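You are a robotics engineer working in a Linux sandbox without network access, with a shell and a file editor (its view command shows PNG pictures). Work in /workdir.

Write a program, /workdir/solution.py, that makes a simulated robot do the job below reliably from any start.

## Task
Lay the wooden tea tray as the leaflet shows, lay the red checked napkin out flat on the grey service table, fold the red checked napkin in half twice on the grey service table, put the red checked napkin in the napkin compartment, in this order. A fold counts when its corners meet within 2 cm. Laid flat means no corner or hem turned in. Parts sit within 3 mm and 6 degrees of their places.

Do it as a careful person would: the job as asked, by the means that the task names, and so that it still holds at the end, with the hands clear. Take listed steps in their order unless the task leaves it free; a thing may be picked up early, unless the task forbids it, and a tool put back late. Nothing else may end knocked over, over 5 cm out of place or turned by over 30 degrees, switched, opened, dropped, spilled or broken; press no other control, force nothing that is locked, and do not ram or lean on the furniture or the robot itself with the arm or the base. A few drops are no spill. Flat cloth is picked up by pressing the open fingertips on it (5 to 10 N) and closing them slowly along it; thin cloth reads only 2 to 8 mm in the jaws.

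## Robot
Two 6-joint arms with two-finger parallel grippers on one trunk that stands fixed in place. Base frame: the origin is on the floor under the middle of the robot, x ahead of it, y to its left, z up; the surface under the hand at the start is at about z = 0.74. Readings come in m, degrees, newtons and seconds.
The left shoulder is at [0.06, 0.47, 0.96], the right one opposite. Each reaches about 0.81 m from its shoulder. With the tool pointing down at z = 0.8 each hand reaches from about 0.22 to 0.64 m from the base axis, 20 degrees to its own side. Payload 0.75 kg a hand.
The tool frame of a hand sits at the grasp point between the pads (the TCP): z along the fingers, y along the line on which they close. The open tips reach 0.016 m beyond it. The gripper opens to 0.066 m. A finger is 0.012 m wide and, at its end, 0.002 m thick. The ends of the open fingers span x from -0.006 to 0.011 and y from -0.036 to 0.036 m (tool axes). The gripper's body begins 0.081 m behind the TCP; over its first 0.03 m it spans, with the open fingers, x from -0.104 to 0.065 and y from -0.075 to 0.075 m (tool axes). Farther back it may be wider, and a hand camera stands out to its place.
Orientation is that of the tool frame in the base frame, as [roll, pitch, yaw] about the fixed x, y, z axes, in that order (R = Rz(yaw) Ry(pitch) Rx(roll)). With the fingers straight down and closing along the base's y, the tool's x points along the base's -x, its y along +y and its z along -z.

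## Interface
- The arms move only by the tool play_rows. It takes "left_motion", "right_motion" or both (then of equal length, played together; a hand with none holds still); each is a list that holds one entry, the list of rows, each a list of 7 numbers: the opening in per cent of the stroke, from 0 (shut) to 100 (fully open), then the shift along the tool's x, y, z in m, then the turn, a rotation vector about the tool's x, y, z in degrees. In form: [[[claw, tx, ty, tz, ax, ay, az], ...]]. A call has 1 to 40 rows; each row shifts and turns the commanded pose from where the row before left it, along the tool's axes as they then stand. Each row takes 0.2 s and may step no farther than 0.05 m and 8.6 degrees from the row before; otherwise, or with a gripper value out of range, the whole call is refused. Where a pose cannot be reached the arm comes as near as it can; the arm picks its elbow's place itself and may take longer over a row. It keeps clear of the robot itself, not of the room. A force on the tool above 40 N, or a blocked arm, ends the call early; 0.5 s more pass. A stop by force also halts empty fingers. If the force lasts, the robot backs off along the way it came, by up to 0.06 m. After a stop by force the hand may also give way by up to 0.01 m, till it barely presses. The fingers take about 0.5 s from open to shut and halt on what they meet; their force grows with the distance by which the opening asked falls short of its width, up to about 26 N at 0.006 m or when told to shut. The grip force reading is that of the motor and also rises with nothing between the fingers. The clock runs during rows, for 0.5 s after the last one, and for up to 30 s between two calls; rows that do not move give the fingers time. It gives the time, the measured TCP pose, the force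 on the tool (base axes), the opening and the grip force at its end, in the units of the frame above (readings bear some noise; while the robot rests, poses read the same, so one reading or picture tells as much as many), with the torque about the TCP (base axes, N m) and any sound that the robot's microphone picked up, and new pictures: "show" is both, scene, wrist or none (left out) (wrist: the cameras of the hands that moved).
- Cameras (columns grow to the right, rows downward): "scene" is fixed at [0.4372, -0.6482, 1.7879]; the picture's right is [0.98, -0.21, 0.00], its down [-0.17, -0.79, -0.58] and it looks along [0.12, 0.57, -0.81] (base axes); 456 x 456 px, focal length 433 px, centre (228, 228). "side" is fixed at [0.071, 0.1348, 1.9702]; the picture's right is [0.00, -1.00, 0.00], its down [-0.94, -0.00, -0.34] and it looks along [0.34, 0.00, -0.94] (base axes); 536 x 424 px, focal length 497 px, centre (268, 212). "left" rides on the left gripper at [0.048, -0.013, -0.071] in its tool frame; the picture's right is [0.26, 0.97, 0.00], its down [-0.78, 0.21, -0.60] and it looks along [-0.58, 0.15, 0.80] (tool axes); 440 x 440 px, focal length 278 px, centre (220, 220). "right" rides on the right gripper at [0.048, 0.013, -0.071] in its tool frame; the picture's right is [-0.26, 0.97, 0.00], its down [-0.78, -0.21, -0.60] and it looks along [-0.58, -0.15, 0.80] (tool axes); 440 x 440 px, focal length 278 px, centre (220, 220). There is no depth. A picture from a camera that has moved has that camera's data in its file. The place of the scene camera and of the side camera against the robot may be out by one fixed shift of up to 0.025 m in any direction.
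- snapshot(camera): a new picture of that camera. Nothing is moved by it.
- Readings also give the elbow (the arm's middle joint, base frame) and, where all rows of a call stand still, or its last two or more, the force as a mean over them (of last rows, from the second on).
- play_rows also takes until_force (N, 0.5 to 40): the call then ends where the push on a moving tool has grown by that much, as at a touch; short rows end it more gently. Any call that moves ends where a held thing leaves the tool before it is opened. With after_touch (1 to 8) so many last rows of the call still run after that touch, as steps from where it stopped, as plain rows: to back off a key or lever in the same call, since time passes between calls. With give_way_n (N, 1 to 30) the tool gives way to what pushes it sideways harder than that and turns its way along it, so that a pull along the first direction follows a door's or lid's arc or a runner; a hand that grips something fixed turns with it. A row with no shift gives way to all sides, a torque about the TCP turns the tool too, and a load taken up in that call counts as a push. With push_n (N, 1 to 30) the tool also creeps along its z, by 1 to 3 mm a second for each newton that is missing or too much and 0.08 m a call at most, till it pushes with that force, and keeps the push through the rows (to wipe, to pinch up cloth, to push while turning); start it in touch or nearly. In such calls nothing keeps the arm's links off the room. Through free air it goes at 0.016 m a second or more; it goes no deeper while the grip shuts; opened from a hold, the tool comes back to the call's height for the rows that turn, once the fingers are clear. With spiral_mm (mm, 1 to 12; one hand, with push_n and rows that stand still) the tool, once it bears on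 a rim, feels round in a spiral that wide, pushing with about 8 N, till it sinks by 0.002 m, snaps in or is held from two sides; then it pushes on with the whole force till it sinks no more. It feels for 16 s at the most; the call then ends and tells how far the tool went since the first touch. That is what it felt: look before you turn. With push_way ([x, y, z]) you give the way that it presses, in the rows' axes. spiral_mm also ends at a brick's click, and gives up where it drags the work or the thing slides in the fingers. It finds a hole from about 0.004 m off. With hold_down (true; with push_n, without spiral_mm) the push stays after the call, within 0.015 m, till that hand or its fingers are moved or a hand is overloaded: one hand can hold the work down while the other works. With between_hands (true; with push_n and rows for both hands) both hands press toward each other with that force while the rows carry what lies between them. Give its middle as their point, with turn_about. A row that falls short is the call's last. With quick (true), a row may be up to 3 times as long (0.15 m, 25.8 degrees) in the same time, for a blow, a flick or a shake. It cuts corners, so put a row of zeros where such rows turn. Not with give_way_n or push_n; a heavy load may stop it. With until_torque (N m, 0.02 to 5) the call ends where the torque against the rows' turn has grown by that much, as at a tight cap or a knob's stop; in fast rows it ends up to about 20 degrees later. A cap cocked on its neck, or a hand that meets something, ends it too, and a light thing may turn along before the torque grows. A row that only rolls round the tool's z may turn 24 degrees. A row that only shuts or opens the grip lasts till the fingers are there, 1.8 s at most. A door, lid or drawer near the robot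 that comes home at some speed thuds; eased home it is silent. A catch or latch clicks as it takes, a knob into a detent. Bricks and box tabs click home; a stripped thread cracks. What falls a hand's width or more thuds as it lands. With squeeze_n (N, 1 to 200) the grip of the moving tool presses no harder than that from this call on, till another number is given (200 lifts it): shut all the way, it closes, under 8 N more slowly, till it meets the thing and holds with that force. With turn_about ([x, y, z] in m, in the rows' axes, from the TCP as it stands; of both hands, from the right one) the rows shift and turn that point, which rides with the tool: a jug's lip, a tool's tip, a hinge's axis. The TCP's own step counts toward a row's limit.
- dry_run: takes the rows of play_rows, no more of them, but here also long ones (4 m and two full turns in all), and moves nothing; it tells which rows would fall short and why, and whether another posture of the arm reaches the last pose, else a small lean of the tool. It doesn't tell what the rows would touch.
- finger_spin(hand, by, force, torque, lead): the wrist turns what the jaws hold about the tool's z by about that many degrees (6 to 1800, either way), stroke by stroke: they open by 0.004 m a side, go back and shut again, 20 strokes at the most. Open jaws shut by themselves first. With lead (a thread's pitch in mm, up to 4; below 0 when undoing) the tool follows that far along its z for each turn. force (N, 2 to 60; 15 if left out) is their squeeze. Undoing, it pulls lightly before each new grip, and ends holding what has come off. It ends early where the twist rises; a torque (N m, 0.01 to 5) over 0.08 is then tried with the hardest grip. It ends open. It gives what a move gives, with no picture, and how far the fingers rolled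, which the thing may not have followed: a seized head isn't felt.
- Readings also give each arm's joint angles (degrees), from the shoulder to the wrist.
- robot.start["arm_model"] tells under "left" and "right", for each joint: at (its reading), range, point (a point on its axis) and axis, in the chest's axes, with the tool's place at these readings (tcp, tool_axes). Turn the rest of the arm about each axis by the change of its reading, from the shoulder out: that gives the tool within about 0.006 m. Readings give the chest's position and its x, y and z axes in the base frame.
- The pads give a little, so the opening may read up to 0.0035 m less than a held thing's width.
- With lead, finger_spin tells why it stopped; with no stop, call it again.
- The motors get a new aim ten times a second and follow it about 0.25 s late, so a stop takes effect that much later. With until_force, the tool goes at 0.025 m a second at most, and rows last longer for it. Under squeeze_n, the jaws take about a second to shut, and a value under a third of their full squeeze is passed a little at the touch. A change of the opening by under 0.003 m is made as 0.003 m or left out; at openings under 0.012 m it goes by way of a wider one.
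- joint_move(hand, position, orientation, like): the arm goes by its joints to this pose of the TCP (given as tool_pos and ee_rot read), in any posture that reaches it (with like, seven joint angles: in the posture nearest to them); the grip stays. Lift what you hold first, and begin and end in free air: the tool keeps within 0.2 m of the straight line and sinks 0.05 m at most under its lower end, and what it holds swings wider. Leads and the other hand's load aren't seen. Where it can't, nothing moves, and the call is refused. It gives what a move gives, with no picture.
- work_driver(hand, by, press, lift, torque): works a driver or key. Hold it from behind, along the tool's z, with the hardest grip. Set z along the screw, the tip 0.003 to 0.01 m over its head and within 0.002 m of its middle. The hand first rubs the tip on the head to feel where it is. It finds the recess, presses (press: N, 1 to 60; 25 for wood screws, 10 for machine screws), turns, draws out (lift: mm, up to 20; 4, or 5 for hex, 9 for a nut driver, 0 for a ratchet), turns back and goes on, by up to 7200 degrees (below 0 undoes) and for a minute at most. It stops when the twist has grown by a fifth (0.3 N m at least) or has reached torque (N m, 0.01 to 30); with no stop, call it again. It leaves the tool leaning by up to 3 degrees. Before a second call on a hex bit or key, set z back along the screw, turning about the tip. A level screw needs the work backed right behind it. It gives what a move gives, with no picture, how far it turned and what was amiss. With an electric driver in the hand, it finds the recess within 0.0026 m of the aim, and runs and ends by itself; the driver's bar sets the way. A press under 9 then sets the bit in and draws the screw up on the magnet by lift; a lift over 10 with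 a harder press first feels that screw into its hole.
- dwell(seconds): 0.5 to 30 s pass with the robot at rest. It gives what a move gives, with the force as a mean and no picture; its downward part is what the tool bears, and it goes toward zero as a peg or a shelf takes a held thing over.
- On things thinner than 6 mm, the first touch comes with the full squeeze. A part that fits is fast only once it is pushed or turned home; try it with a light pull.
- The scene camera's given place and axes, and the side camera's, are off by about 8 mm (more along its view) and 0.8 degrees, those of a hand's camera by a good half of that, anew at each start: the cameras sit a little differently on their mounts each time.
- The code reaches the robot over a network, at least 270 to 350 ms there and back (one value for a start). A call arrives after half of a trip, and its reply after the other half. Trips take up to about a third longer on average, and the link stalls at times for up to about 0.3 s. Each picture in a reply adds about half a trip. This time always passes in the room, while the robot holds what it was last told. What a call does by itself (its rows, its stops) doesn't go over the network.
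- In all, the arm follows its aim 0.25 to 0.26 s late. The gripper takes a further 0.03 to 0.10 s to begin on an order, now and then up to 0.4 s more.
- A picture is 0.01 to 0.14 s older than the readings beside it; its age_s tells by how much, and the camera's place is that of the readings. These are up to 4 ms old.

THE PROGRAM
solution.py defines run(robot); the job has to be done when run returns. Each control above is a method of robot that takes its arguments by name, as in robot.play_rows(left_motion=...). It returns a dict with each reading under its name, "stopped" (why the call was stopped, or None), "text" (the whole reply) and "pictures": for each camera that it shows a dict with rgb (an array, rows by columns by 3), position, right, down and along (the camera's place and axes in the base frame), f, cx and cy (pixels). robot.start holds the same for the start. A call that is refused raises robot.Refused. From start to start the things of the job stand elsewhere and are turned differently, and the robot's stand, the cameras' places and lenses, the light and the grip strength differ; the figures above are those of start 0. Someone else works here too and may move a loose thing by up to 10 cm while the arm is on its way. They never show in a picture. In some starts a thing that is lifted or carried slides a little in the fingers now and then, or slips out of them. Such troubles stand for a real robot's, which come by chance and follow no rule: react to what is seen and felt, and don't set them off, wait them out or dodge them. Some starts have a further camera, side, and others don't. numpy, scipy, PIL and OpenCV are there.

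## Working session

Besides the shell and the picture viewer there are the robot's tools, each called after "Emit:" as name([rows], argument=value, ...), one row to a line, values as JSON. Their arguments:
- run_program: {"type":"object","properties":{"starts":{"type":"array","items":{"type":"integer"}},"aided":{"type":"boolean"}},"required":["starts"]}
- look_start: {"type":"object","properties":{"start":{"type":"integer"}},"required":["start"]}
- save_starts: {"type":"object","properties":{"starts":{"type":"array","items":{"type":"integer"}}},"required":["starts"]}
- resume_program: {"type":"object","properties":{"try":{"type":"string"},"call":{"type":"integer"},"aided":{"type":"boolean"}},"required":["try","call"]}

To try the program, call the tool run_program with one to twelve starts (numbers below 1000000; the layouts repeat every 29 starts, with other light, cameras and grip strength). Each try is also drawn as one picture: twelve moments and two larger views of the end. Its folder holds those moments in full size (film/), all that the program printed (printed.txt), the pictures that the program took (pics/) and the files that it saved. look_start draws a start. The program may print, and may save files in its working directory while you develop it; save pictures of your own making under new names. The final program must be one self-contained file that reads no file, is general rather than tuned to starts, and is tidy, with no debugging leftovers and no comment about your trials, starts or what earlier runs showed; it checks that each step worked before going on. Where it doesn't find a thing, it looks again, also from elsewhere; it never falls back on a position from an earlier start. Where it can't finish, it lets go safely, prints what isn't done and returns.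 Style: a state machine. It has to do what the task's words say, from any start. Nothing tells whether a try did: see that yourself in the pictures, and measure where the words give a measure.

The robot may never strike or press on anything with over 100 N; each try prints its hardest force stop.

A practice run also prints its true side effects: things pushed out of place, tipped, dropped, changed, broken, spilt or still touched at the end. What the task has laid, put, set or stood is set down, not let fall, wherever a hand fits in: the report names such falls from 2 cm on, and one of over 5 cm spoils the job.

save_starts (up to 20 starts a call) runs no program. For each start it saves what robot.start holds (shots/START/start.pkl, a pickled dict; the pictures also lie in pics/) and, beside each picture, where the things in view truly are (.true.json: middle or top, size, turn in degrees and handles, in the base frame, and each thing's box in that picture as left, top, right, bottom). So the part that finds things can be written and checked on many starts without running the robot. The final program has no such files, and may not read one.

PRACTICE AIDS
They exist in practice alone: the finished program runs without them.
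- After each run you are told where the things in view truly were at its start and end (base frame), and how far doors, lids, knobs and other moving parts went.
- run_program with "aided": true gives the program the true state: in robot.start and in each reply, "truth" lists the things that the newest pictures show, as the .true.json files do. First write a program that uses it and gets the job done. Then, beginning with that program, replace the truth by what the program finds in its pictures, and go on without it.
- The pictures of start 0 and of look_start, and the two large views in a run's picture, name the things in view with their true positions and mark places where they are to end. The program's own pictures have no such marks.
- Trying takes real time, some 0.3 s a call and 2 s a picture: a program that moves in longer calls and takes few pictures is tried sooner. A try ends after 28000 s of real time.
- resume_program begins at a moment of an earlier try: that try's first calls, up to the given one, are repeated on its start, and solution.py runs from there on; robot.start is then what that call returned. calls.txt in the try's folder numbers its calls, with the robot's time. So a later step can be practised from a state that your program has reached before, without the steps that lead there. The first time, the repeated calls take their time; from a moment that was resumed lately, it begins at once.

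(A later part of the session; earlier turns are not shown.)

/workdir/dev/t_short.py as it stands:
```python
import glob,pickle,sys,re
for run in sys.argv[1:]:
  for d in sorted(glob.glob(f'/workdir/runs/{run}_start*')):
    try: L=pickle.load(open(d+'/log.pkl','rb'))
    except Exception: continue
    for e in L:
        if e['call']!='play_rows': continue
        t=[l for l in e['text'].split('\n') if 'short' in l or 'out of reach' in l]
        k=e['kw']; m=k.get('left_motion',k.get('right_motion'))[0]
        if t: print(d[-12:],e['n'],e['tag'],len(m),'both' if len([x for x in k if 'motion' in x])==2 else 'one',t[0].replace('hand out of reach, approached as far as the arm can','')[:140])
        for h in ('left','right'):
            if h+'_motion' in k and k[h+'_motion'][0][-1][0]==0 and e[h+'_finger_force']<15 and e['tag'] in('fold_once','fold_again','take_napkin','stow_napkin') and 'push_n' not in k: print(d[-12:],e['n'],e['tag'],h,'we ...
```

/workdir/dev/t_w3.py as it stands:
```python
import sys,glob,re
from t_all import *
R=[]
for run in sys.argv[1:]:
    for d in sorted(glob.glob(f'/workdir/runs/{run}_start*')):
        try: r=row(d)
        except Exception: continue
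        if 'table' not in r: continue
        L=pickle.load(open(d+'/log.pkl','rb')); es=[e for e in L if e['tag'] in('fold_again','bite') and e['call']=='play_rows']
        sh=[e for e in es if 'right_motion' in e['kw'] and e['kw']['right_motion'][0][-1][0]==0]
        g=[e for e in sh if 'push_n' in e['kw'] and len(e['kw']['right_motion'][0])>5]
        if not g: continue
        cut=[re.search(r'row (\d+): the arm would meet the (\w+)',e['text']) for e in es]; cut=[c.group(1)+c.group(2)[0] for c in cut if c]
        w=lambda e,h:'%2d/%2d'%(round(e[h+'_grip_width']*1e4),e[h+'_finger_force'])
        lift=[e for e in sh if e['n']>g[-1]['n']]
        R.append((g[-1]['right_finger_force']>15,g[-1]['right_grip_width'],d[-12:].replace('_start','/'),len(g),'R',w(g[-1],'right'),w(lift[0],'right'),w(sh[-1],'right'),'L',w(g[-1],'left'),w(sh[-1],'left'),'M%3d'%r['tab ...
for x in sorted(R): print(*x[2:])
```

Emit:
run_program(starts=[206,210,213,221,205,209,211,214,215,227,228,224], aided=true)

```text
start 206: the program ran to its end; ended at 265 s after 104 calls; force stops 0; side effects: none; picture: runs/049_start206/film.png
truly, at the start (base frame, m): small steel teapot middle [0.762, 0.454, 0.78], turned 132.0 degrees; tea infuser middle [0.436, 0.349, 0.764], turned -46.0 degrees; teapot lid middle [0.539, 0.218, 0.755], turned -156.0 degrees; clay cup middle [0.579, 0.334, 0.771], turned -178.0 degrees; red checked napkin middle [0.46, 0.023, 0.74], its own corners [[0.298, 0.195, 0.741], [0.291, -0.128, 0.741], [0.613, -0.142, 0.741], [0.621, 0.181, 0.741]], 100% lying open; grey service table top [0.62, 0.04, 0.74], turned -90.0 degrees; napkin compartment top [0.419, -0.305, 0.746], turned -90.0 degrees
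truly, at the end (base frame, m): small steel teapot middle [0.762, 0.454, 0.78], turned 132.0 degrees; tea infuser middle [0.436, 0.349, 0.764], turned -46.0 degrees; teapot lid middle [0.539, 0.218, 0.755], turned -156.0 degrees; clay cup middle [0.579, 0.334, 0.771], turned -178.0 degrees; red checked napkin middle [0.424, -0.304, 0.752], its own corners [[0.466, -0.25, 0.747], [0.512, -0.228, 0.748], [0.512, -0.218, 0.747], [0.483, -0.23, 0.746]], 28% lying open; grey service table top [0.62, 0.04, 0.74], turned -90.0 degrees; napkin compartment top [0.419, -0.305, 0.746], turned -90.0 degrees; wooden tea tray middle [0.488, -0.305, 0.753], turned -90.0 degrees
Done. | real 671

start 210: the program ran to its end; ended at 385 s after 167 calls; force stops 0; side effects: none; picture: runs/049_start210/film.png
truly, at the start (base frame, m): small steel teapot middle [0.444, 0.266, 0.78], turned -73.0 degrees; tea infuser middle [0.314, 0.29, 0.764], turned 110.0 degrees; teapot lid middle [0.454, 0.403, 0.755], turned -89.0 degrees; clay cup middle [0.693, 0.258, 0.771], turned 122.0 degrees; red checked napkin middle [0.438, 0.034, 0.74], its own corners [[0.239, 0.162, 0.741], [0.31, -0.154, 0.741], [0.626, -0.089, 0.741], [0.555, 0.226, 0.741]], 100% lying open; grey service table top [0.52, 0.04, 0.74], turned -90.0 degrees; napkin compartment top [0.319, -0.305, 0.746], turned -90.0 degrees; wooden tea tray middle [0.388, -0.305, 0.753], turned -90.0 degrees; tea tray leaflet middle [0.751, -0.067, 0.873], turned -90.0 degrees
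truly, at the end (base frame, m): small steel teapot middle [0.456, 0.263, 0.78], turned -49.0 degrees; tea infuser middle [0.314, 0.29, 0.764], turned 110.0 degrees; teapot lid middle [0.454, 0.403, 0.755], turned -89.0 degrees; clay cup middle [0.693, 0.258, 0.771], turned 122.0 degrees; red checked napkin middle [0.321, -0.29, 0.75], its own corners [[0.409, -0.24, 0.747], [0.386, -0.195, 0.748], [0.38, -0.19, 0.746], [0.389, -0.225, 0.747]], 29% lying open; grey service table top [0.52, 0.04, 0.74], turned -90.0 degrees; napkin compartment top [0.319, -0.305, 0.746], turned -90.0 degrees; wooden tea tray middle [0.388, -0.305, 0.753], turned -90.0 degrees
Done. | real 820

start 213: the program ran to its end; ended at 278 s after 116 calls; force stops 0; side effects: none; picture: runs/049_start213/film.png
truly, at the start (base frame, m): small steel teapot middle [0.668, 0.233, 0.78], turned 18.0 degrees; tea infuser middle [0.474, 0.214, 0.764], turned -36.0 degrees; teapot lid middle [0.388, 0.38, 0.755], turned 98.0 degrees; clay cup middle [0.506, 0.352, 0.771], turned -106.0 degrees; red checked napkin middle [0.382, -0.008, 0.74], its own corners [[0.198, 0.141, 0.741], [0.233, -0.18, 0.741], [0.555, -0.151, 0.741], [0.52, 0.17, 0.741]], 100% lying open; grey service table top [0.52, 0.04, 0.74], turned -90.0 degrees; napkin compartment top [0.319, -0.305, 0.746], turned -90.0 degrees; wooden tea tray middle [0.388, -0.305, 0.753], turned -90.0 degrees
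truly, at the end (base frame, m): small steel teapot middle [0.668, 0.233, 0.78], turned 18.0 degrees; tea infuser middle [0.516, 0.214, 0.764], turned -46.0 degrees; teapot lid middle [0.388, 0.38, 0.755], turned 98.0 degrees; clay cup middle [0.506, 0.352, 0.771], turned -106.0 degrees; red checked napkin middle [0.31, -0.314, 0.752], its own corners [[0.376, -0.245, 0.747], [0.388, -0.236, 0.749], [0.393, -0.239, 0.748], [0.384, -0.243, 0.747]], 25% lying open; grey service table top [0.52, 0.04, 0.74], turned -90.0 degrees; napkin compartment top [0.319, -0.305, 0.746], turned -90.0 degrees; wooden tea tray middle [0.388, -0.305, 0.753], turned -90.0 degrees
Done. | real 573

start 221: the program ran to its end; ended at 185 s after 74 calls; force stops 0; side effects: none; picture: runs/049_start221/film.png
truly, at the start (base frame, m): small steel teapot middle [0.497, 0.481, 0.78], turned 83.0 degrees; tea infuser middle [0.475, 0.278, 0.764], turned 87.0 degrees; teapot lid middle [0.439, 0.614, 0.755], turned -130.0 degrees; clay cup middle [0.295, 0.311, 0.771], turned -60.0 degrees; red checked napkin middle [0.394, 0.062, 0.74], its own corners [[0.315, 0.284, 0.741], [0.189, -0.007, 0.715], [0.465, -0.132, 0.771], [0.604, 0.142, 0.741]], 100% lying open; grey service table top [0.57, 0.09, 0.74], turned -90.0 degrees; napkin compartment top [0.369, -0.255, 0.746], turned -90.0 degrees; wooden tea tray middle [0.438, -0.255, 0.753], turned -90.0 degrees
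truly, at the end (base frame, m): small steel teapot middle [0.497, 0.481, 0.78], turned 83.0 degrees; tea infuser middle [0.475, 0.278, 0.764], turned 87.0 degrees; teapot lid middle [0.439, 0.614, 0.755], turned -130.0 degrees; clay cup middle [0.295, 0.311, 0.771], turned -60.0 degrees; red checked napkin middle [0.382, 0.047, 0.756], its own corners [[0.296, 0.1, 0.747], [0.322, 0.038, 0.741], [0.322, 0.053, 0.741], [0.312, 0.073, 0.741]], 21% lying open; grey service table top [0.57, 0.09, 0.74], turned -90.0 degrees; napkin compartment top [0.369, -0.255, 0.746], turned -90.0 degrees; wooden tea tray middle [0.438, -0.255, 0.753], turned -90.0 degrees
Not done: fold the napkin twice; put the napkin in its compartment | real 406

start 205: the program ran to its end; ended at 270 s after 108 calls; force stops 0; side effects: none; picture: runs/049_start205/film.png
truly, at the start (base frame, m): small steel teapot middle [0.498, 0.237, 0.78], turned -171.0 degrees; tea infuser middle [0.292, 0.216, 0.764], turned 12.0 degrees; teapot lid middle [0.288, 0.348, 0.755], turned 26.0 degrees; clay cup middle [0.427, 0.385, 0.771], turned -132.0 degrees; red checked napkin middle [0.414, 0.011, 0.74], its own corners [[0.22, 0.147, 0.741], [0.278, -0.171, 0.741], [0.597, -0.12, 0.741], [0.539, 0.198, 0.741]], 100% lying open; grey service table top [0.52, 0.04, 0.74], turned -90.0 degrees; napkin compartment top [0.319, -0.305, 0.746], turned -90.0 degrees; wooden tea tray middle [0.388, -0.305, 0.753], turned -90.0 degrees; tea tray leaflet middle [0.705, -0.183, 0.873], turned -98.0 degrees
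truly, at the end (base frame, m): small steel teapot middle [0.526, 0.242, 0.78], turned -165.0 degrees; tea infuser middle [0.292, 0.216, 0.764], turned 12.0 degrees; teapot lid middle [0.288, 0.348, 0.755], turned 26.0 degrees; clay cup middle [0.427, 0.385, 0.771], turned -132.0 degrees; red checked napkin middle [0.321, -0.311, 0.75], its own corners [[0.387, -0.232, 0.747], [0.394, -0.237, 0.75], [0.399, -0.234, 0.748], [0.393, -0.234, 0.747]], 26% lying open; grey service table top [0.52, 0.04, 0.74], turned -90.0 degrees; napkin compartment top [0.319, -0.305, 0.746], turned -90.0 degrees; wooden tea tray middle [0.388, -0.305, 0.753], turned -90.0 degrees
Done. | real 605

start 209: the program ran to its end; ended at 280 s after 114 calls; force stops 0; side effects: none; picture: runs/049_start209/film.png
truly, at the start (base frame, m): small steel teapot middle [0.632, 0.411, 0.78], turned -107.0 degrees; tea infuser middle [0.369, 0.424, 0.764], turned -143.0 degrees; teapot lid middle [0.504, 0.427, 0.755], turned -7.0 degrees; clay cup middle [0.445, 0.268, 0.771], turned -31.0 degrees; red checked napkin middle [0.382, 0.054, 0.74], its own corners [[0.22, 0.226, 0.741], [0.213, -0.097, 0.74], [0.536, -0.111, 0.741], [0.543, 0.212, 0.741]], 100% lying open; grey service table top [0.57, 0.09, 0.74], turned -90.0 degrees; napkin compartment top [0.369, -0.255, 0.746], turned -90.0 degrees; wooden tea tray middle [0.438, -0.255, 0.753], turned -90.0 degrees
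truly, at the end (base frame, m): small steel teapot middle [0.632, 0.411, 0.78], turned -107.0 degrees; tea infuser middle [0.369, 0.424, 0.764], turned -143.0 degrees; teapot lid middle [0.504, 0.427, 0.755], turned -7.0 degrees; clay cup middle [0.445, 0.268, 0.771], turned -31.0 degrees; red checked napkin middle [0.378, -0.249, 0.749], its own corners [[0.466, -0.182, 0.747], [0.458, -0.183, 0.75], [0.458, -0.18, 0.749], [0.464, -0.183, 0.748]], 27% lying open; grey service table top [0.57, 0.09, 0.74], turned -90.0 degrees; napkin compartment top [0.369, -0.255, 0.746], turned -90.0 degrees; wooden tea tray middle [0.438, -0.255, 0.753], turned -90.0 degrees
Done. | real 571

start 211: the program ran to its end; ended at 268 s after 110 calls; force stops 0; side effects: none; picture: runs/049_start211/film.png
truly, at the start (base frame, m): small steel teapot middle [0.56, 0.443, 0.78], turned 32.0 degrees; tea infuser middle [0.292, 0.388, 0.764], turned -69.0 degrees; teapot lid middle [0.387, 0.442, 0.755], turned -68.0 degrees; clay cup middle [0.42, 0.318, 0.771], turned -158.0 degrees; red checked napkin middle [0.433, 0.08, 0.741], its own corners [[0.254, 0.235, 0.741], [0.279, -0.087, 0.741], [0.601, -0.069, 0.744], [0.577, 0.253, 0.741]], 100% lying open; grey service table top [0.52, 0.04, 0.74], turned -90.0 degrees; napkin compartment top [0.319, -0.305, 0.746], turned -90.0 degrees; wooden tea tray middle [0.388, -0.305, 0.753], turned -90.0 degrees
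truly, at the end (base frame, m): small steel teapot middle [0.56, 0.443, 0.78], turned 32.0 degrees; tea infuser middle [0.292, 0.388, 0.764], turned -69.0 degrees; teapot lid middle [0.387, 0.442, 0.755], turned -68.0 degrees; clay cup middle [0.42, 0.318, 0.771], turned -158.0 degrees; red checked napkin middle [0.318, -0.315, 0.751], its own corners [[0.389, -0.235, 0.747], [0.387, -0.237, 0.75], [0.388, -0.234, 0.749], [0.38, -0.232, 0.747]], 25% lying open; grey service table top [0.52, 0.04, 0.74], turned -90.0 degrees; napkin compartment top [0.319, -0.305, 0.746], turned -90.0 degrees; wooden tea tray middle [0.388, -0.305, 0.753], turned -90.0 degrees
Done. | real 601

start 214: the program ran to its end; ended at 367 s after 151 calls; force stops 0; side effects: none; picture: runs/049_start214/film.png
truly, at the start (base frame, m): small steel teapot middle [0.554, 0.366, 0.78], turned 119.0 degrees; tea infuser middle [0.407, 0.377, 0.764], turned -174.0 degrees; teapot lid middle [0.228, 0.207, 0.755], turned -99.0 degrees; clay cup middle [0.293, 0.43, 0.771], turned -39.0 degrees; red checked napkin middle [0.421, 0.075, 0.74], its own corners [[0.322, 0.29, 0.741], [0.212, -0.014, 0.741], [0.514, -0.13, 0.741], [0.624, 0.174, 0.741]], 100% lying open; grey service table top [0.52, 0.04, 0.74], turned -90.0 degrees; napkin compartment top [0.319, -0.305, 0.746], turned -90.0 degrees; wooden tea tray middle [0.388, -0.305, 0.753], turned -90.0 degrees
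truly, at the end (base frame, m): small steel teapot middle [0.554, 0.366, 0.78], turned 119.0 degrees; tea infuser middle [0.407, 0.377, 0.764], turned -174.0 degrees; teapot lid middle [0.228, 0.207, 0.755], turned -99.0 degrees; clay cup middle [0.293, 0.43, 0.771], turned -39.0 degrees; red checked napkin middle [0.321, -0.298, 0.752], its own corners [[0.346, -0.221, 0.747], [0.399, -0.224, 0.749], [0.396, -0.21, 0.748], [0.388, -0.211, 0.747]], 27% lying open; grey service table top [0.52, 0.04, 0.74], turned -90.0 degrees; napkin compartment top [0.319, -0.305, 0.746], turned -90.0 degrees; wooden tea tray middle [0.388, -0.305, 0.753], turned -90.0 degrees; tea tray leaflet middle [0.698, -0.271, 0.873], turned -88.0 degrees
Done. | real 799

start 215: the program ran to its end; ended at 384 s after 160 calls; force stops 0; side effects: none; picture: runs/049_start215/film.png
truly, at the start (base frame, m): small steel teapot middle [0.331, 0.482, 0.78], turned 155.0 degrees; tea infuser middle [0.491, 0.341, 0.764], turned 35.0 degrees; teapot lid middle [0.369, 0.279, 0.755], turned -64.0 degrees; clay cup middle [0.28, 0.373, 0.771], turned -2.0 degrees; red checked napkin middle [0.395, 0.083, 0.74], its own corners [[0.233, 0.255, 0.741], [0.226, -0.068, 0.741], [0.548, -0.082, 0.741], [0.556, 0.241, 0.741]], 100% lying open; grey service table top [0.52, 0.09, 0.74], turned -90.0 degrees; napkin compartment top [0.319, -0.255, 0.746], turned -90.0 degrees; wooden tea tray middle [0.388, -0.255, 0.753], turned -90.0 degrees; tea tray leaflet middle [0.727, -0.086, 0.873], turned -83.0 degrees
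truly, at the end (base frame, m): small steel teapot middle [0.331, 0.482, 0.78], turned 155.0 degrees; tea infuser middle [0.491, 0.341, 0.764], turned 35.0 degrees; teapot lid middle [0.369, 0.279, 0.755], turned -64.0 degrees; clay cup middle [0.28, 0.373, 0.771], turned -2.0 degrees; red checked napkin middle [0.326, -0.257, 0.751], its own corners [[0.401, -0.175, 0.747], [0.398, -0.184, 0.75], [0.396, -0.178, 0.749], [0.401, -0.177, 0.748]], 25% lying open; grey service table top [0.52, 0.09, 0.74], turned -90.0 degrees; napkin compartment top [0.319, -0.255, 0.746], turned -90.0 degrees; wooden tea tray middle [0.388, -0.255, 0.753], turned -90.0 degrees
Done. | real 751

start 227: the program ran to its end; ended at 273 s after 113 calls; force stops 0; side effects: none; picture: runs/049_start227/film.png
truly, at the start (base frame, m): small steel teapot middle [0.588, 0.442, 0.78], turned 53.0 degrees; tea infuser middle [0.51, 0.288, 0.764], turned 6.0 degrees; teapot lid middle [0.339, 0.27, 0.755], turned -105.0 degrees; clay cup middle [0.45, 0.42, 0.771], turned -104.0 degrees; red checked napkin middle [0.435, 0.051, 0.741], its own corners [[0.327, 0.257, 0.755], [0.231, -0.048, 0.741], [0.538, -0.149, 0.741], [0.632, 0.16, 0.741]], 100% lying open; grey service table top [0.52, 0.04, 0.74], turned -90.0 degrees; napkin compartment top [0.319, -0.305, 0.746], turned -90.0 degrees; wooden tea tray middle [0.388, -0.305, 0.753], turned -90.0 degrees; tea tray leaflet middle [0.697, -0.17, 0.873], turned -91.0 degrees
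truly, at the end (base frame, m): small steel teapot middle [0.588, 0.442, 0.78], turned 53.0 degrees; tea infuser middle [0.51, 0.288, 0.764], turned 6.0 degrees; teapot lid middle [0.339, 0.27, 0.755], turned -105.0 degrees; clay cup middle [0.45, 0.42, 0.771], turned -104.0 degrees; red checked napkin middle [0.318, -0.313, 0.751], its own corners [[0.394, -0.24, 0.747], [0.385, -0.234, 0.749], [0.388, -0.23, 0.748], [0.387, -0.235, 0.747]], 26% lying open; grey service table top [0.52, 0.04, 0.74], turned -90.0 degrees; napkin compartment top [0.319, -0.305, 0.746], turned -90.0 degrees; wooden tea tray middle [0.388, -0.305, 0.753], turned -90.0 degrees
Done. | real 571

start 228: the program ran to its end; ended at 182 s after 71 calls; force stops 0; side effects: none; picture: runs/049_start228/film.png
truly, at the start (base frame, m): small steel teapot middle [0.621, 0.435, 0.78], turned 65.0 degrees; tea infuser middle [0.486, 0.323, 0.764], turned 172.0 degrees; teapot lid middle [0.316, 0.312, 0.755], turned 99.0 degrees; clay cup middle [0.493, 0.578, 0.771], turned -99.0 degrees; red checked napkin middle [0.468, 0.088, 0.74], its own corners [[0.337, 0.285, 0.741], [0.276, -0.032, 0.741], [0.592, -0.1, 0.741], [0.653, 0.217, 0.741]], 100% lying open; grey service table top [0.57, 0.09, 0.74], turned -90.0 degrees; napkin compartment top [0.369, -0.255, 0.746], turned -90.0 degrees; wooden tea tray middle [0.438, -0.255, 0.753], turned -90.0 degrees
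truly, at the end (base frame, m): small steel teapot middle [0.621, 0.435, 0.78], turned 65.0 degrees; tea infuser middle [0.486, 0.323, 0.764], turned 172.0 degrees; teapot lid middle [0.316, 0.312, 0.755], turned 99.0 degrees; clay cup middle [0.493, 0.578, 0.771], turned -99.0 degrees; red checked napkin middle [0.42, 0.119, 0.749], its own corners [[0.473, 0.005, 0.741], [0.475, 0.002, 0.741], [0.548, 0.169, 0.741], [0.466, 0.155, 0.74]], 34% lying open; grey service table top [0.57, 0.09, 0.74], turned -90.0 degrees; napkin compartment top [0.369, -0.255, 0.746], turned -90.0 degrees; wooden tea tray middle [0.438, -0.255, 0.753], turned -90.0 degrees
Not done: fold the napkin twice; put the napkin in its compartment | real 372

start 224: the program ran to its end; ended at 397 s after 164 calls; force stops 0; side effects: none; picture: runs/049_start224/film.png
truly, at the start (base frame, m): small steel teapot middle [0.551, 0.509, 0.78], turned -7.0 degrees; tea infuser middle [0.471, 0.34, 0.764], turned 47.0 degrees; teapot lid middle [0.632, 0.29, 0.755], turned 68.0 degrees; clay cup middle [0.289, 0.48, 0.771], turned 123.0 degrees; red checked napkin middle [0.452, 0.127, 0.74], its own corners [[0.279, 0.287, 0.741], [0.294, -0.035, 0.741], [0.617, -0.027, 0.741], [0.602, 0.296, 0.741]], 100% lying open; grey service table top [0.57, 0.09, 0.74], turned -90.0 degrees; napkin compartment top [0.369, -0.255, 0.746], turned -90.0 degrees; wooden tea tray middle [0.438, -0.255, 0.753], turned -90.0 degrees
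truly, at the end (base frame, m): small steel teapot middle [0.551, 0.509, 0.78], turned -7.0 degrees; tea infuser middle [0.471, 0.34, 0.764], turned 47.0 degrees; teapot lid middle [0.632, 0.29, 0.755], turned 68.0 degrees; clay cup middle [0.289, 0.48, 0.771], turned 123.0 degrees; red checked napkin middle [0.373, -0.251, 0.751], its own corners [[0.455, -0.182, 0.747], [0.452, -0.173, 0.747], [0.438, -0.167, 0.748], [0.435, -0.164, 0.747]], 26% lying open; grey service table top [0.57, 0.09, 0.74], turned -90.0 degrees; napkin compartment top [0.369, -0.255, 0.746], turned -90.0 degrees; wooden tea tray middle [0.438, -0.255, 0.753], turned -90.0 degrees
Done. | real 808
```

```bash
cd /workdir/dev; python3 t_all.py 049; python3 t_w3.py 049; python3 t_short.py 049 | grep -v weak
```

```text
049/205 F1  -1   0   3   5 st 15 | a -15   1  10   5 b  -4  -4   4   4 M 27 | a  -6  -0   6   1 b   2   0   0  -3 M 12 | 0-1: -20 -18  -7
049/206 F1  -8   5   1   3 st 14 | a -34  -7  20  20 b  -5   6   9 -10 M 55 | a -28 -10  19  19 b -18   2  13   3 M 56 | 0-1: -54 -51 -46
049/209 F1 -12   4  -2   3 st 10 | a   4   2   3  -9 b  -6  -2   1   6 M 18 | a   4   3  -4  -3 b   0  -1   2  -1 M  9 | 0-1:  13   9   8
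049/210 F1  -6   7  -1   7 st 14 | a  10 -11  -3   3 b -29  -8  27  10 M 57 | a  17  -3 -10  -4 b -28 -12  23  18 M 58 | 0-1:   7   6  21
049/211 F1  -5   5  -2   7 st 14 | a   1  -8   4   2 b  -8   2   4   3 M 13 | a   3  -6   2   1 b  -1   3   0  -3 M  9 | 0-1:  -1  -2   2
049/213 F1  -7   1   1   3 st 15 | a  -8   3  11  -6 b  -9  -0   2   7 M 22 | a  -9  -1   8   3 b  -4  -2   2   5 M 18 | 0-1:  -2  -6 -12
049/214 F1   1   4  -1  14 st 17 | a -33   7  14  12 b   6   4   5 -15 M 50 | a -37   6  15  16 b   1   5   5 -10 M 53 | 0-1: -46 -46 -52
049/215 F1  -6   6  -1   7 st 15 | a   2   5   4 -11 b  -4  -4   3   6 M 19 | a   2   2  -3  -1 b   3   1   1  -5 M 10 | 0-1:  13  15   3
049/221 F1  -8   7  -3   6 st 12 | 0-1: 
049/224 F1  -7   5  -3   5 st 12 | a  14 -10  -6   2 b -15  11  12  -7 M 35 | a   9 -10  -7   7 b -11   8   5  -2 M 27 | 0-1:  11  14   3
049/227 F1   1   5  -1  12 st 16 | a -10   3   7  -0 b  -8   1   6   1 M 22 | a   5  -2  -0  -3 b  -6  -0   5   1 M 12 | 0-1: -10 -13   9
049/228 F1  -6   3  -1   8 st 12 | a  69 -76 -65  72 b -40  -1  81 -39 M182 | 0-1:  -3
049/206 2 R 27/ 4 25/ 3 27/ 3 L 25/ 5 20/ 3 M 55 a -34  -7  20  20 st14
049/210 2 R 27/ 4 27/ 4 27/ 4 L 22/ 4 19/ 4 M 57 a  10 -11  -3   3 st13
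049/214 2 R 28/ 3 20/31 18/31 L 22/ 6 20/ 5 M 50 a -33   7  14  12 st17
049/227 1 R 31/ 9 31/ 8 24/ 7 L 18/32 15/33 M 21 a -10   3   7  -0 st16
049/213 1 R 36/ 5 15/33 15/32 L 24/ 6 21/ 4 M 22 a  -8   3  11  -6 st15
049/215 1 R 41/ 3 19/21 19/22 L 26/ 5 20/ 3 M 18 a   2   5   4 -11 st15
049/209 1 R 48/ 7 17/32 17/32 L 24/ 6 20/ 4 M 17 a   4   2   3  -9 st10
049/228 2 R 14/31 14/32 14/32 L 24/ 4 21/ 4 M182 a  69 -76 -65  72 st12
049/224 2 R 21/32 21/32 21/32 L 16/32 16/33 M 34 a  14 -10  -6   2 st12
049/211 2 R 33/23 31/24 29/24 L 31/ 4 18/23 M 13 a   1  -8   4   2 st14
049/205 2 R 37/23 37/22 33/22 L 37/ 2 19/23 M 26 a -15   1  10   5 st15
049_start221 69 fold_again 22 both right : row 8 (row 8: the arm would meet the other arm; short by 0.007 m and 0.0 degrees)
```

```bash
cd /workdir/dev; cat src/l_folder.py
```

```text
# ---------------------------------------------------------------- the napkin

AHEAD, LEFTWARD = np.eye(3)[:2]
CORNER_SIGNS = np.array([[1, 1, 0], [-1, 1, 0], [-1, -1, 0], [1, -1, 0]])
FIRST_LAY = ((0.26, 0.165), (0.21, 0.145), (0.16, 0.128), (0.1, 0.09), (0.04, 0.037), (0.0, 0.012))
SECOND_LAY = ((0.232, 0.156, 0.5), (0.19, 0.146, 0.63), (0.15, 0.132, 0.75), (0.11, 0.105, 0.88),
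              (0.07, 0.07, 1.0), (0.035, 0.038, 0.88), (0.0, 0.012, 0.6))       # way left, height, share of the roll
SECOND_LAY_TILT = {"left": 0.015, "right": -0.01}    # so that the loose corners land before the crease does
SECOND_LAY_ROLL = {"left": -5, "right": -25}
SECOND_LAY_DRIFT = 0.02    # draws the upper layers towards the open side, where the lowest one tends to stick out
PINCH_MARGIN = 0.0035      # the fingertips land this far short of the upper layer, so that they bear on the lower one
SHOVEL_TILT = 30
WHEEL_BACK = 20     # turning too far and back again undoes the lag of the lowest layer


class Folder:
    """Lays the napkin out, folds it and stows it.

    Each fold is made by pinching the napkin at both ends of its middle line, lifting it till both halves hang
    side by side, and drawing it down onto the table. The middle line runs along one edge of a pale stripe.
    """

    def __init__(self, rig, room):
        self.rig, self.room = rig, room
        self.near = self.spot

    @property
    def spot(self):
        """Where the napkin is laid out: beside the tray, and short of any tea things that still stand beyond."""
        wall = self.room.tray.p[1] + TRAY_HALF[1]
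        halfway = [(wall + pose.p[1] - 0.035) / 2 for pose in self.room.parts.values() if pose.p[1] > wall + 0.3]
        return np.array([self.room.tray.p[0] - 0.02, max(min([max(wall + 0.19, 0.05)] + halfway), wall + 0.175), TABLE_Z])

    def through(self, *stations, **options):
        """Takes the hands through stations, each a pose by hand."""
        stopped = self.rig.follow({hand: [station[hand] for station in stations] for hand in stations[0]}, **options)
        print('  ! gap',round(1000*min(map(gap_between,stations)))) if len(stations[0])>1 and min(map(gap_between,stations))<.011 else 0  # DEV
        if stopped:
            raise Trouble(f"the hands were stopped: {stopped}")

    def survey(self):
        """Looks at the napkin with both hands' cameras, from more places till all of its rim has been seen."""
        views, cloth = [], None
        for aside in ((0, 0), (0.07, 0), (-0.07, 0.02), (0.05, -0.06), (0, 0.15)):
            over = np.clip(self.near + [*aside, 0], [0.33, -0.05, 0], [0.5, 0.25, 1])
            if min(self.rig[hand].pose.p[2] for hand in HANDS) < TRAVEL_HEIGHT - 0.01:
                self.through({hand: self.rig[hand].pose.raised(max(TRAVEL_HEIGHT - self.rig[hand].pose.p[2], 0))
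                              for hand in HANDS})
            self.through(Span(over, 90, 0.36, (0, 0)).poses(0.25), opening=FULL_OPENING, step=0.04, rest=1, show=True)
            views += self.rig.views.values()
            with suppress(Trouble):
                cloth = Cloth(views, self.near)
                self.near = cloth.centre
                if cloth.hidden.mean() < 0.01:
                    break
        if cloth is None:
            raise Trouble("the napkin is not in sight")
        DEV.seen(self,cloth,len(views))  # DEV
        return cloth

    def inspect(self, hand, point, z=TABLE_Z):
        """Looks at the folded napkin with one hand's camera, the other hand out of the way."""
        self.rig.park(OTHER[hand])
        views, cloth = [], None
        for roll in (0, 60, -60):
            self.rig.travel(hand, best_viewpoint(self.rig[hand], self.room, at_height(point, z), 0.25, roll),
                            opening=FULL_OPENING, rest=1, show=True)
            views.append(self.rig.views[hand])
            with suppress(Trouble):
                cloth = Cloth(views, point, 0.2, z + 0.004)
                point = cloth.centre
                if cloth.hidden.mean() < 0.01:
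                    break
        if cloth is None:
            raise Trouble("the napkin is not in sight")
        self.near = cloth.centre
        DEV.seen(self,cloth,len(views))  # DEV
        return cloth

    def lies_flat(self, cloth):
        """Whether the napkin lies open and smooth on its spot."""
        pose = cloth.pose
        return (cloth.area > 0.96 * NAPKIN_SIDE ** 2 and cloth.sides.min() > NAPKIN_SIDE - 0.009
                and norm(pose.p - self.spot) < 0.02 and abs(bearing(pose.R[:, 0])) < 5)

    def towing(self, hand, cloth):
        """The way along which a finger of this hand takes a corner on its side to where it belongs.

        Cloth follows a pull and buckles under a push, so it is the corner that has to go more outwards.
        """
        start, goal, options = cloth.pose, Pose(self.spot), []
        for index in (0, 1) if hand == "left" else (3, 2):
            signs = CORNER_SIGNS[index]
            corner = signs * NAPKIN_SIDE / 2
            slack = start.inverse()(at_height(cloth.corners[index], TABLE_Z)) - corner
            pull = (goal(corner) - start(corner + slack)) @ start.R @ signs
            options += [(pull - 0.5 * sum(inset), corner - signs * [*inset, 0], slack, signs)
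                        for inset in product(np.arange(0.03, 0.17, 0.02), (0.026, 0.05, 0.075))]
        for (_, place, slack, signs), lean in product(sorted(options, key=lambda option: -option[0]), (0, 10, -10, 20, -20, 30)):
            points = [Pose(start.p + share * (goal.p - start.p), spin(bearing(start.R[:, 0]) * (1 - share)))
                      (place + (1 - share) * slack + 0.001 * share * signs) for share in (0, 0.33, 0.67, 1)]
            path = [standing_on(point, hand_axes(hand, point, lean)) for point in points]
            if at_ease(hand, path[0].raised(0.04), *path) and not any(self.room.rise(*hand_balls(pose, 0.016)) for pose in path):
                print('   drag',hand,mm(place[:2]),lean,'by',mm((points[-1]-points[0])[:2]))  # DEV
                return path
        raise Trouble(f"the {hand} hand can't get at the napkin")

    def square_up(self, cloth):
        """Draws the open napkin to its spot, and smooth, under a fingertip of each hand."""
        paths = {hand: self.towing(hand, cloth) for hand in HANDS}
        self.through(*[{hand: paths[hand][0].raised(height) for hand in HANDS} for height in (0.14, 0.05)],
                     opening=0.016, step=0.04)
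        pressed = press_down(self.rig, {hand: paths[hand][0] for hand in HANDS}, 3)
        sunk = {hand: self.rig[hand].pose.p[2] - paths[hand][0].p[2] - 0.004 for hand in HANDS}
        self.through(*[{hand: paths[hand][k].raised(sunk[hand]) for hand in HANDS} for k in (1, 2, 3)],
                     step=0.008, rest=1, **pressed)
        self.through(*[{hand: paths[hand][-1].raised(height) for hand in HANDS} for height in (0.02, 0.14)], step=0.02)
        self.near = self.spot

    def look_at_ends(self, span, opening, bands, side, hemless=None):
        """Hovers over both ends of a span. Gives for each the point where the middle line meets the edge,
        and the breadth of the lower layer that lies bare there; the line runs on one `side` of its stripe."""
        rig = self.rig
        self.through(span.poses(0.12), span.poses(0.055), opening=opening, rest=1, show=True)
        found, views = {}, dict(rig.views)
        for hand in HANDS:
            end, outward, pictures = span.end(hand), span.outward(hand), [views[hand]]
            for aside in (0.025, -0.025, None):
                try:
                    reach, strip = Cloth(pictures, end, 0.1, hem=0.02 * (hand != hemless)).edge(end, outward, 0.018)
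                    break
                except Trouble:
                    if aside is None:
                        raise
                    rig.go(hand, span.pose(hand, 0.08).shifted(aside * outward), rest=1, show=True)
                    pictures.append(rig.views[hand])
            if abs(reach - 0.01) > 0.035:
                raise Trouble("the napkin is not where it was")
            edge = end + reach * outward
            offset = max((stripe_beside(view, edge, -outward, bands[hand](strip)) for view in pictures),
                         key=lambda stripe: stripe[1])[0]
            found[hand] = edge + offset * np.cross(UP, -outward) + STRIPE_WIDTH / 2 * side, strip
            print('   end',hand,'reach %.1f strip %.1f offset %.1f'%(reach*1000,strip*1000,offset*1000),len(pictures))  # DEV
        return found

    def take_up(self, span, pressed, sound):
        """Lifts the pinches a little, or undoes them if they aren't sound; gives the span that they hold."""
        rig = self.rig
        if min(rig[hand].opening for hand in HANDS) < 0.0011 or not sound:
            spread(rig, HANDS, pressed)
            raise Trouble("a pinch hasn't taken the napkin as it should")
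        span = span.through(*(toe_of(rig[hand]) for hand in HANDS))
        self.through(span.poses(0.03), opening=0.0, step=0.01, rest=1)
        self.check_hold(HANDS)
        return span

    def check_hold(self, hands):
        if min(self.rig[hand].opening for hand in hands) < THINNEST_HOLD:
            raise Trouble("the napkin has slipped out of the fingers")

    def release(self, poses, way):
        self.rig.grip(poses, 0.022, 1)
        self.through(*[{hand: pose.shifted(ahead * way + up * UP) for hand, pose in poses.items()}
                       for ahead, up in ((0.012, 0.006), (0.03, 0.025), (0.02, 0.13))], step=0.015)

    def fold_once(self, cloth):
        """Lays the near half on the far half, with the crease on the far side."""
        rig, pose, opening = self.rig, cloth.pose, 0.045
        span, near = Span(pose.p, bearing(pose.R[:, 1]), NAPKIN_SIDE - 0.03, (0, 8)), -pose.R[:, 0]
        self.through(span.poses(0.2), opening=opening, step=0.045)
        ends = self.look_at_ends(span, opening, {"left": lambda _: (0.01, 0.018), "right": lambda _: (0.004, 0.016)},
                                 near, hemless="right")
        span = span.through(*(ends[hand][0] - 0.012 * span.outward(hand) for hand in HANDS))
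        pressed = land(rig, {hand: span.upright(hand) for hand in HANDS}, 6, near,
                       lambda hand: (toe_of(rig[hand]) - span.end(hand)) @ near, {"left": 0.0025, "right": 0.0025})
        gather(rig, HANDS, pressed)
        print('   shut w',*[round(rig[h].opening*1e4) for h in HANDS],'drift 0 0')  # DEV
        span = self.take_up(span, pressed, max(rig[hand].opening for hand in HANDS) < WAD)
        end = replace(span, centre=np.array([max(self.spot[0] - 0.008, 0.44), 0.06, 0]), bearing=90, leans=(2, 20))
        stations = [replace(end, centre=end.centre - back * AHEAD).poses(height) for back, height in FIRST_LAY]
        self.through(replace(span, leans=(4, 18)).poses(0.17), step=0.025)
        self.through({hand: pose.raised(0.012) for hand, pose in stations[0].items()}, stations[0], step=0.025, rest=1)
        self.through(*stations[1:], step=0.02, rest=1)
        self.release(stations[-1], AHEAD)
        self.near = at_height(end.centre - 0.075 * AHEAD, TABLE_Z)

    def pinch_across(self, cloth, choosy):
        """Pinches the once folded napkin at the middle of its crease and of its open side."""
        rig, pose, opening = self.rig, cloth.pose, 0.05
        far, left = pose.R[:, 0], pose.R[:, 1]
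        span = Span(pose.p - 0.003 * far, bearing(far), 0.15, (0, 20), (True, False)).leaning()
        self.through({"left": span.pose("left", 0.16).shifted(np.array([0.02, 0.08, 0])),
                      "right": span.pose("right", 0.16).shifted(-0.06 * LEFTWARD)}, opening=opening, step=0.04)
        ends = self.look_at_ends(span, opening, {"left": lambda _: (0.012, 0.026),
                                                 "right": lambda strip: (strip + 0.011, strip + 0.02)}, left)
        (crease, _), (edge, strip) = ends.values()
        span = span.through(crease - 0.017 * far, edge + (np.clip(strip, 0.005, 0.018) - PINCH_MARGIN) * far - 0.001 * left).leaning()
        rig.grip(["left"], 0.044, 1)

        def miss(hand):
            if hand == "right":
                return (toe_of(rig[hand]) - span.end(hand)) @ left
            offset = stripe_beside(rig.look(hand), toe_of(rig[hand]), -far, (0.022, 0.034))[0]
            return offset - STRIPE_WIDTH / 2 + 0.0015

        def even():
            """The left hand has drawn in as much cloth from either side."""
            view, point = rig.look("left"), toe_of(rig["left"])
            stripes = [aside - stripe_beside(view, point + aside * left, -far, (0.012, 0.024), 0.016)[0] for aside in (0.024, -0.03)]
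            print('   stripes',mm(stripes))  # DEV
            return np.allclose(stripes, (0.0183, -0.0258), atol=0.005)

        pressed = land(rig, {hand: span.upright(hand) for hand in HANDS}, 6, left, miss, {"left": 0.0012, "right": 0.003})
        print('   balanced %.1f %.1f'%(1000*miss('left'),1000*miss('right')),'along',*['%.1f'%(1000*(toe_of(rig[h])-span.end(h))@far) for h in HANDS],span.leans)  # DEV
        gather(rig, HANDS, pressed)
        print('   shut w',*[round(rig[h].opening*1e4) for h in HANDS],'drift 0 0')  # DEV
        sound = not choosy or even()
        print('   thick %.0f force %.0f'%(1e4*pinch_thickness(rig['right']),rig['right'].squeeze))  # DEV
        if sound and pinch_thickness(rig["right"]) < TWO_LAYERS:
            self.bite_again(span, pressed)
        return self.take_up(span, pressed, sound)

    def bite_again(self, span, pressed):
        """The right hand has caught only the lower layer: it hops inwards along the ridge that it has raised."""
        rig, arm = self.rig, self.rig["right"]
        rig.grip(["right"], 0.016, 2, **pressed)
        goal = standing_on(span.end("right") - (PINCH_MARGIN + 0.005) * span.outward("right"), arm.pose.R)
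        rig.go("right", arm.pose.raised(0.02), goal.raised(0.02), opening=0.024, step=0.01)
        DEV.pic(self,'bite','right')  # DEV
        gather(rig, ["right"], press_down(rig, {"right": goal}, 5))
        print('   again w',round(arm.opening*1e4),round(arm.squeeze))  # DEV
        DEV.pic(self,'bitten','right')  # DEV

    def fold_again(self, cloth, choosy):
        """Folds the halves together and lays them down with the spine towards the robot, the crease to the left."""
        span = self.pinch_across(cloth, choosy)
        end = replace(span, centre=np.array([np.clip(self.spot[0] - 0.048, 0.32, 0.335), 0.07, 0]), bearing=90,
                      length=span.length + 0.002)
        swing = level(end.centre + 0.225 * AHEAD + SECOND_LAY_DRIFT * LEFTWARD - span.centre)
        self.through(*[replace(span, centre=span.centre + share * swing, length=span.length + 0.002 * share,
                               leans=(span.leans[0], span.leans[1] + 6 * (1 - share)),
                               bearing=span.bearing + share * (90 - span.bearing)).poses(0.18)
                       for share in (0, 0.25, 0.5, 0.75)], step=0.025)
        stations = [{hand: replace(end, centre=end.centre + back * AHEAD + SECOND_LAY_DRIFT * min(back / 0.07, 1) * LEFTWARD)
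                     .pose(hand, height + SECOND_LAY_TILT[hand] * min(back / 0.11, 1), SECOND_LAY_ROLL[hand] * roll)
                     for hand in HANDS} for back, height, roll in SECOND_LAY]
        self.through({hand: pose.raised(0.016) for hand, pose in stations[0].items()}, stations[0], step=0.025, rest=2)
        self.through(*stations[1:], step=0.045, rest=1)
        print('   held w',*[round(self.rig[h].opening*1e4) for h in HANDS])  # DEV
        self.release(stations[-1], -AHEAD)
        self.through({hand: stations[-1][hand].shifted(np.array([0.03, side * 0.12, 0.2]))
                      for hand, side in zip(HANDS, (1, -1))}, step=0.045)
        self.near = at_height(end.centre + 0.075 * AHEAD, TABLE_Z)

    def wheel(self, cloth, turning):
        """Turns the folded napkin on the table under two pressed fingers, and brings it in line with its compartment."""
        rig, start = self.rig, cloth.centre + 0.003 * UP
        end = at_height(self.room.tray(COMPARTMENT + [0, 0.33, 0]), start[2])
        angles = np.r_[np.linspace(0, turning + WHEEL_BACK, 7), turning + WHEEL_BACK / 2, turning]
        for forward in (-90, 180, 0, 90):
            path = [reaching("left", start + min(k / 6, 1) * (end - start), facing(forward + angle, 0))
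                    for k, angle in enumerate(angles)]
            if np.ptp([joints_of("left", pose)[5] for pose in path]) < 150 and at_ease("left", *path):
                break
        rig.park("right")
        rig.travel("left", path[0].raised(0.04), opening=0.062, rest=1)
        pressed = press_down(rig, {"left": path[0]}, 7)
        balance(rig, ["left"], pressed)
        sunk = rig["left"].pose.p[2] - path[0].p[2] - 0.004
        self.through(*[{"left": pose.raised(sunk)} for pose in path[1:]], step=0.012, rest=1, **pressed)
        rig.go("left", path[-1].raised(0.02), path[-1].raised(0.15), step=0.02)
        self.near = end

    def draw_top_layer(self, cloth, recess):
        """Slides the top layer's corner out to the others under lightly pressed fingertips."""
        rig, pull = self.rig, unit(recess) * min(norm(recess) - 0.003, 0.015)
        start = reaching("right", cloth.corners[0] - recess - 0.036 * heading(cloth.yaw + 45) + 0.002 * UP,
                         facing(cloth.yaw, 0))
        print('   pull',mm(pull[:2]),'rise %.0f'%(1000*self.room.rise(*hand_balls(start.shifted(pull),.02),.004)),np.round(start.R[:,2],2))  # DEV
        rig.travel("right", start.raised(0.04), opening=0.02, rest=1)
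        pressed = press_down(rig, {"right": start}, 2)
        end = rig["right"].pose.shifted(pull)
        self.through({"right": end.raised(-0.003)}, step=0.004, rest=1, **pressed)
        rig.go("right", end.raised(0.02), end.raised(0.12), step=0.015)

    def take_spine(self, cloth):
        """The left hand holds the napkin down while a finger of the right one pushes its spine up into the jaws."""
        rig, arm, opening = self.rig, self.rig["right"], 0.034
        inward = heading(cloth.yaw + 90)
        reaches = [cloth.edge(cloth.centre + along * heading(cloth.yaw), -inward, 0.012)[0] for along in (-0.045, 0, 0.045)]
        spine, forward = cloth.centre - reaches[1] * inward, cloth.yaw + np.degrees((reaches[0] - reaches[2]) / 0.09)
        inward, axes = heading(forward + 90), turn(SHOVEL_TILT * heading(forward)) @ facing(forward, 0)
        finger = TIP - [0, opening / 2, 0]
        start = Pose(spine - 0.012 * inward - axes @ finger, axes)
        hold = max((standing_on(spine + 0.125 * inward + 0.004 * UP, facing(*option))
                    for option in product((90, -90), sorted(range(-24, 25, 4), key=abs))),
                   key=lambda pose: (at_ease("left", pose),
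                                     min(gap_between({"left": pose, "right": start.shifted(0.03 * inward)}), 0.02)))
        print('   shovel',at_ease('right',start),'gap',round(1000*gap_between({'left':hold,'right':start.shifted(.03*inward)})),'fw %.0f'%forward,np.round(hold.R[:,2],2),np.round(hold.R[:,0],2))  # DEV
        rig.travel("right", start.raised(0.06).shifted(-0.02 * inward), opening=opening)
        rig.travel("left", hold.raised(0.04), opening=0.05, rest=1)
        rig.grip(["left"], 0.05, 1, hold_down=True, **press_down(rig, {"left": hold}, 5))
        rig.settle({"right": start.raised(0.012)}, within=0.002, tries=2)
        rig.go("right", start.raised(-0.003), step=0.005, rest=1)
        pressed = {"push_n": 2, "push_way": (-axes[2]).tolist()}
        rig.grip(["right"], opening, 2, **pressed)
        stroke = arm.pose.R.T @ inward * ((spine - arm.pose(finger)) @ inward + 0.017)
        rig.play({"right": 6 * [[still(opening)[0], *stroke / 6, 0, 0, 0]] + [still(opening)]}, **pressed)
        print('   in',np.round(1000*(arm.pose(finger)-spine),1))  # DEV
        gather(rig, ["right"], pressed, -axes[:, 1])
        rig.go("left", hold.raised(0.02), hold.raised(0.15).shifted(0.05 * inward), step=0.02)
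        point = at_height(arm.pose(TIP) - 0.008 * inward, TABLE_Z + 0.02)
        self.through({"right": reaching("right", point, facing(forward, 0))}, opening=0.0, step=0.008, rest=1)
        print('   spine w',round(arm.opening*1e4))  # DEV
        self.check_hold(["right"])

    def draw_in(self):
        """Draws the napkin by its spine over the tray's rim and lays it in the compartment."""
        tray = self.room.tray
        axes, inward = facing(bearing(tray.R[:, 0]), 0), tray.R[:, 1]
        stations = [{"right": reaching("right", tray(COMPARTMENT + [0.008, across, height - TRAY_FLOOR]), axes)}
                    for across, height in ((0.18, 0.06), (0.08, 0.06), (0.01, 0.036), (-0.058, 0.018))]
        if DEV.trace: [(DEV.say(self,f'stow{k}'),self.through(st,step=.025)) for k,st in enumerate(stations)]; DEV.say(self,'stow4'); stations=stations[-1:]  # DEV
        self.through(*stations, step=0.025, rest=1)
        self.check_hold(["right"])
        self.rig.grip(["right"], 0.022, 2)
        self.through(*[{"right": stations[-1]["right"].shifted(up * UP - 0.018 * inward)} for up in (0.022, 0.12)], step=0.012)
        self.near = tray(COMPARTMENT)
```

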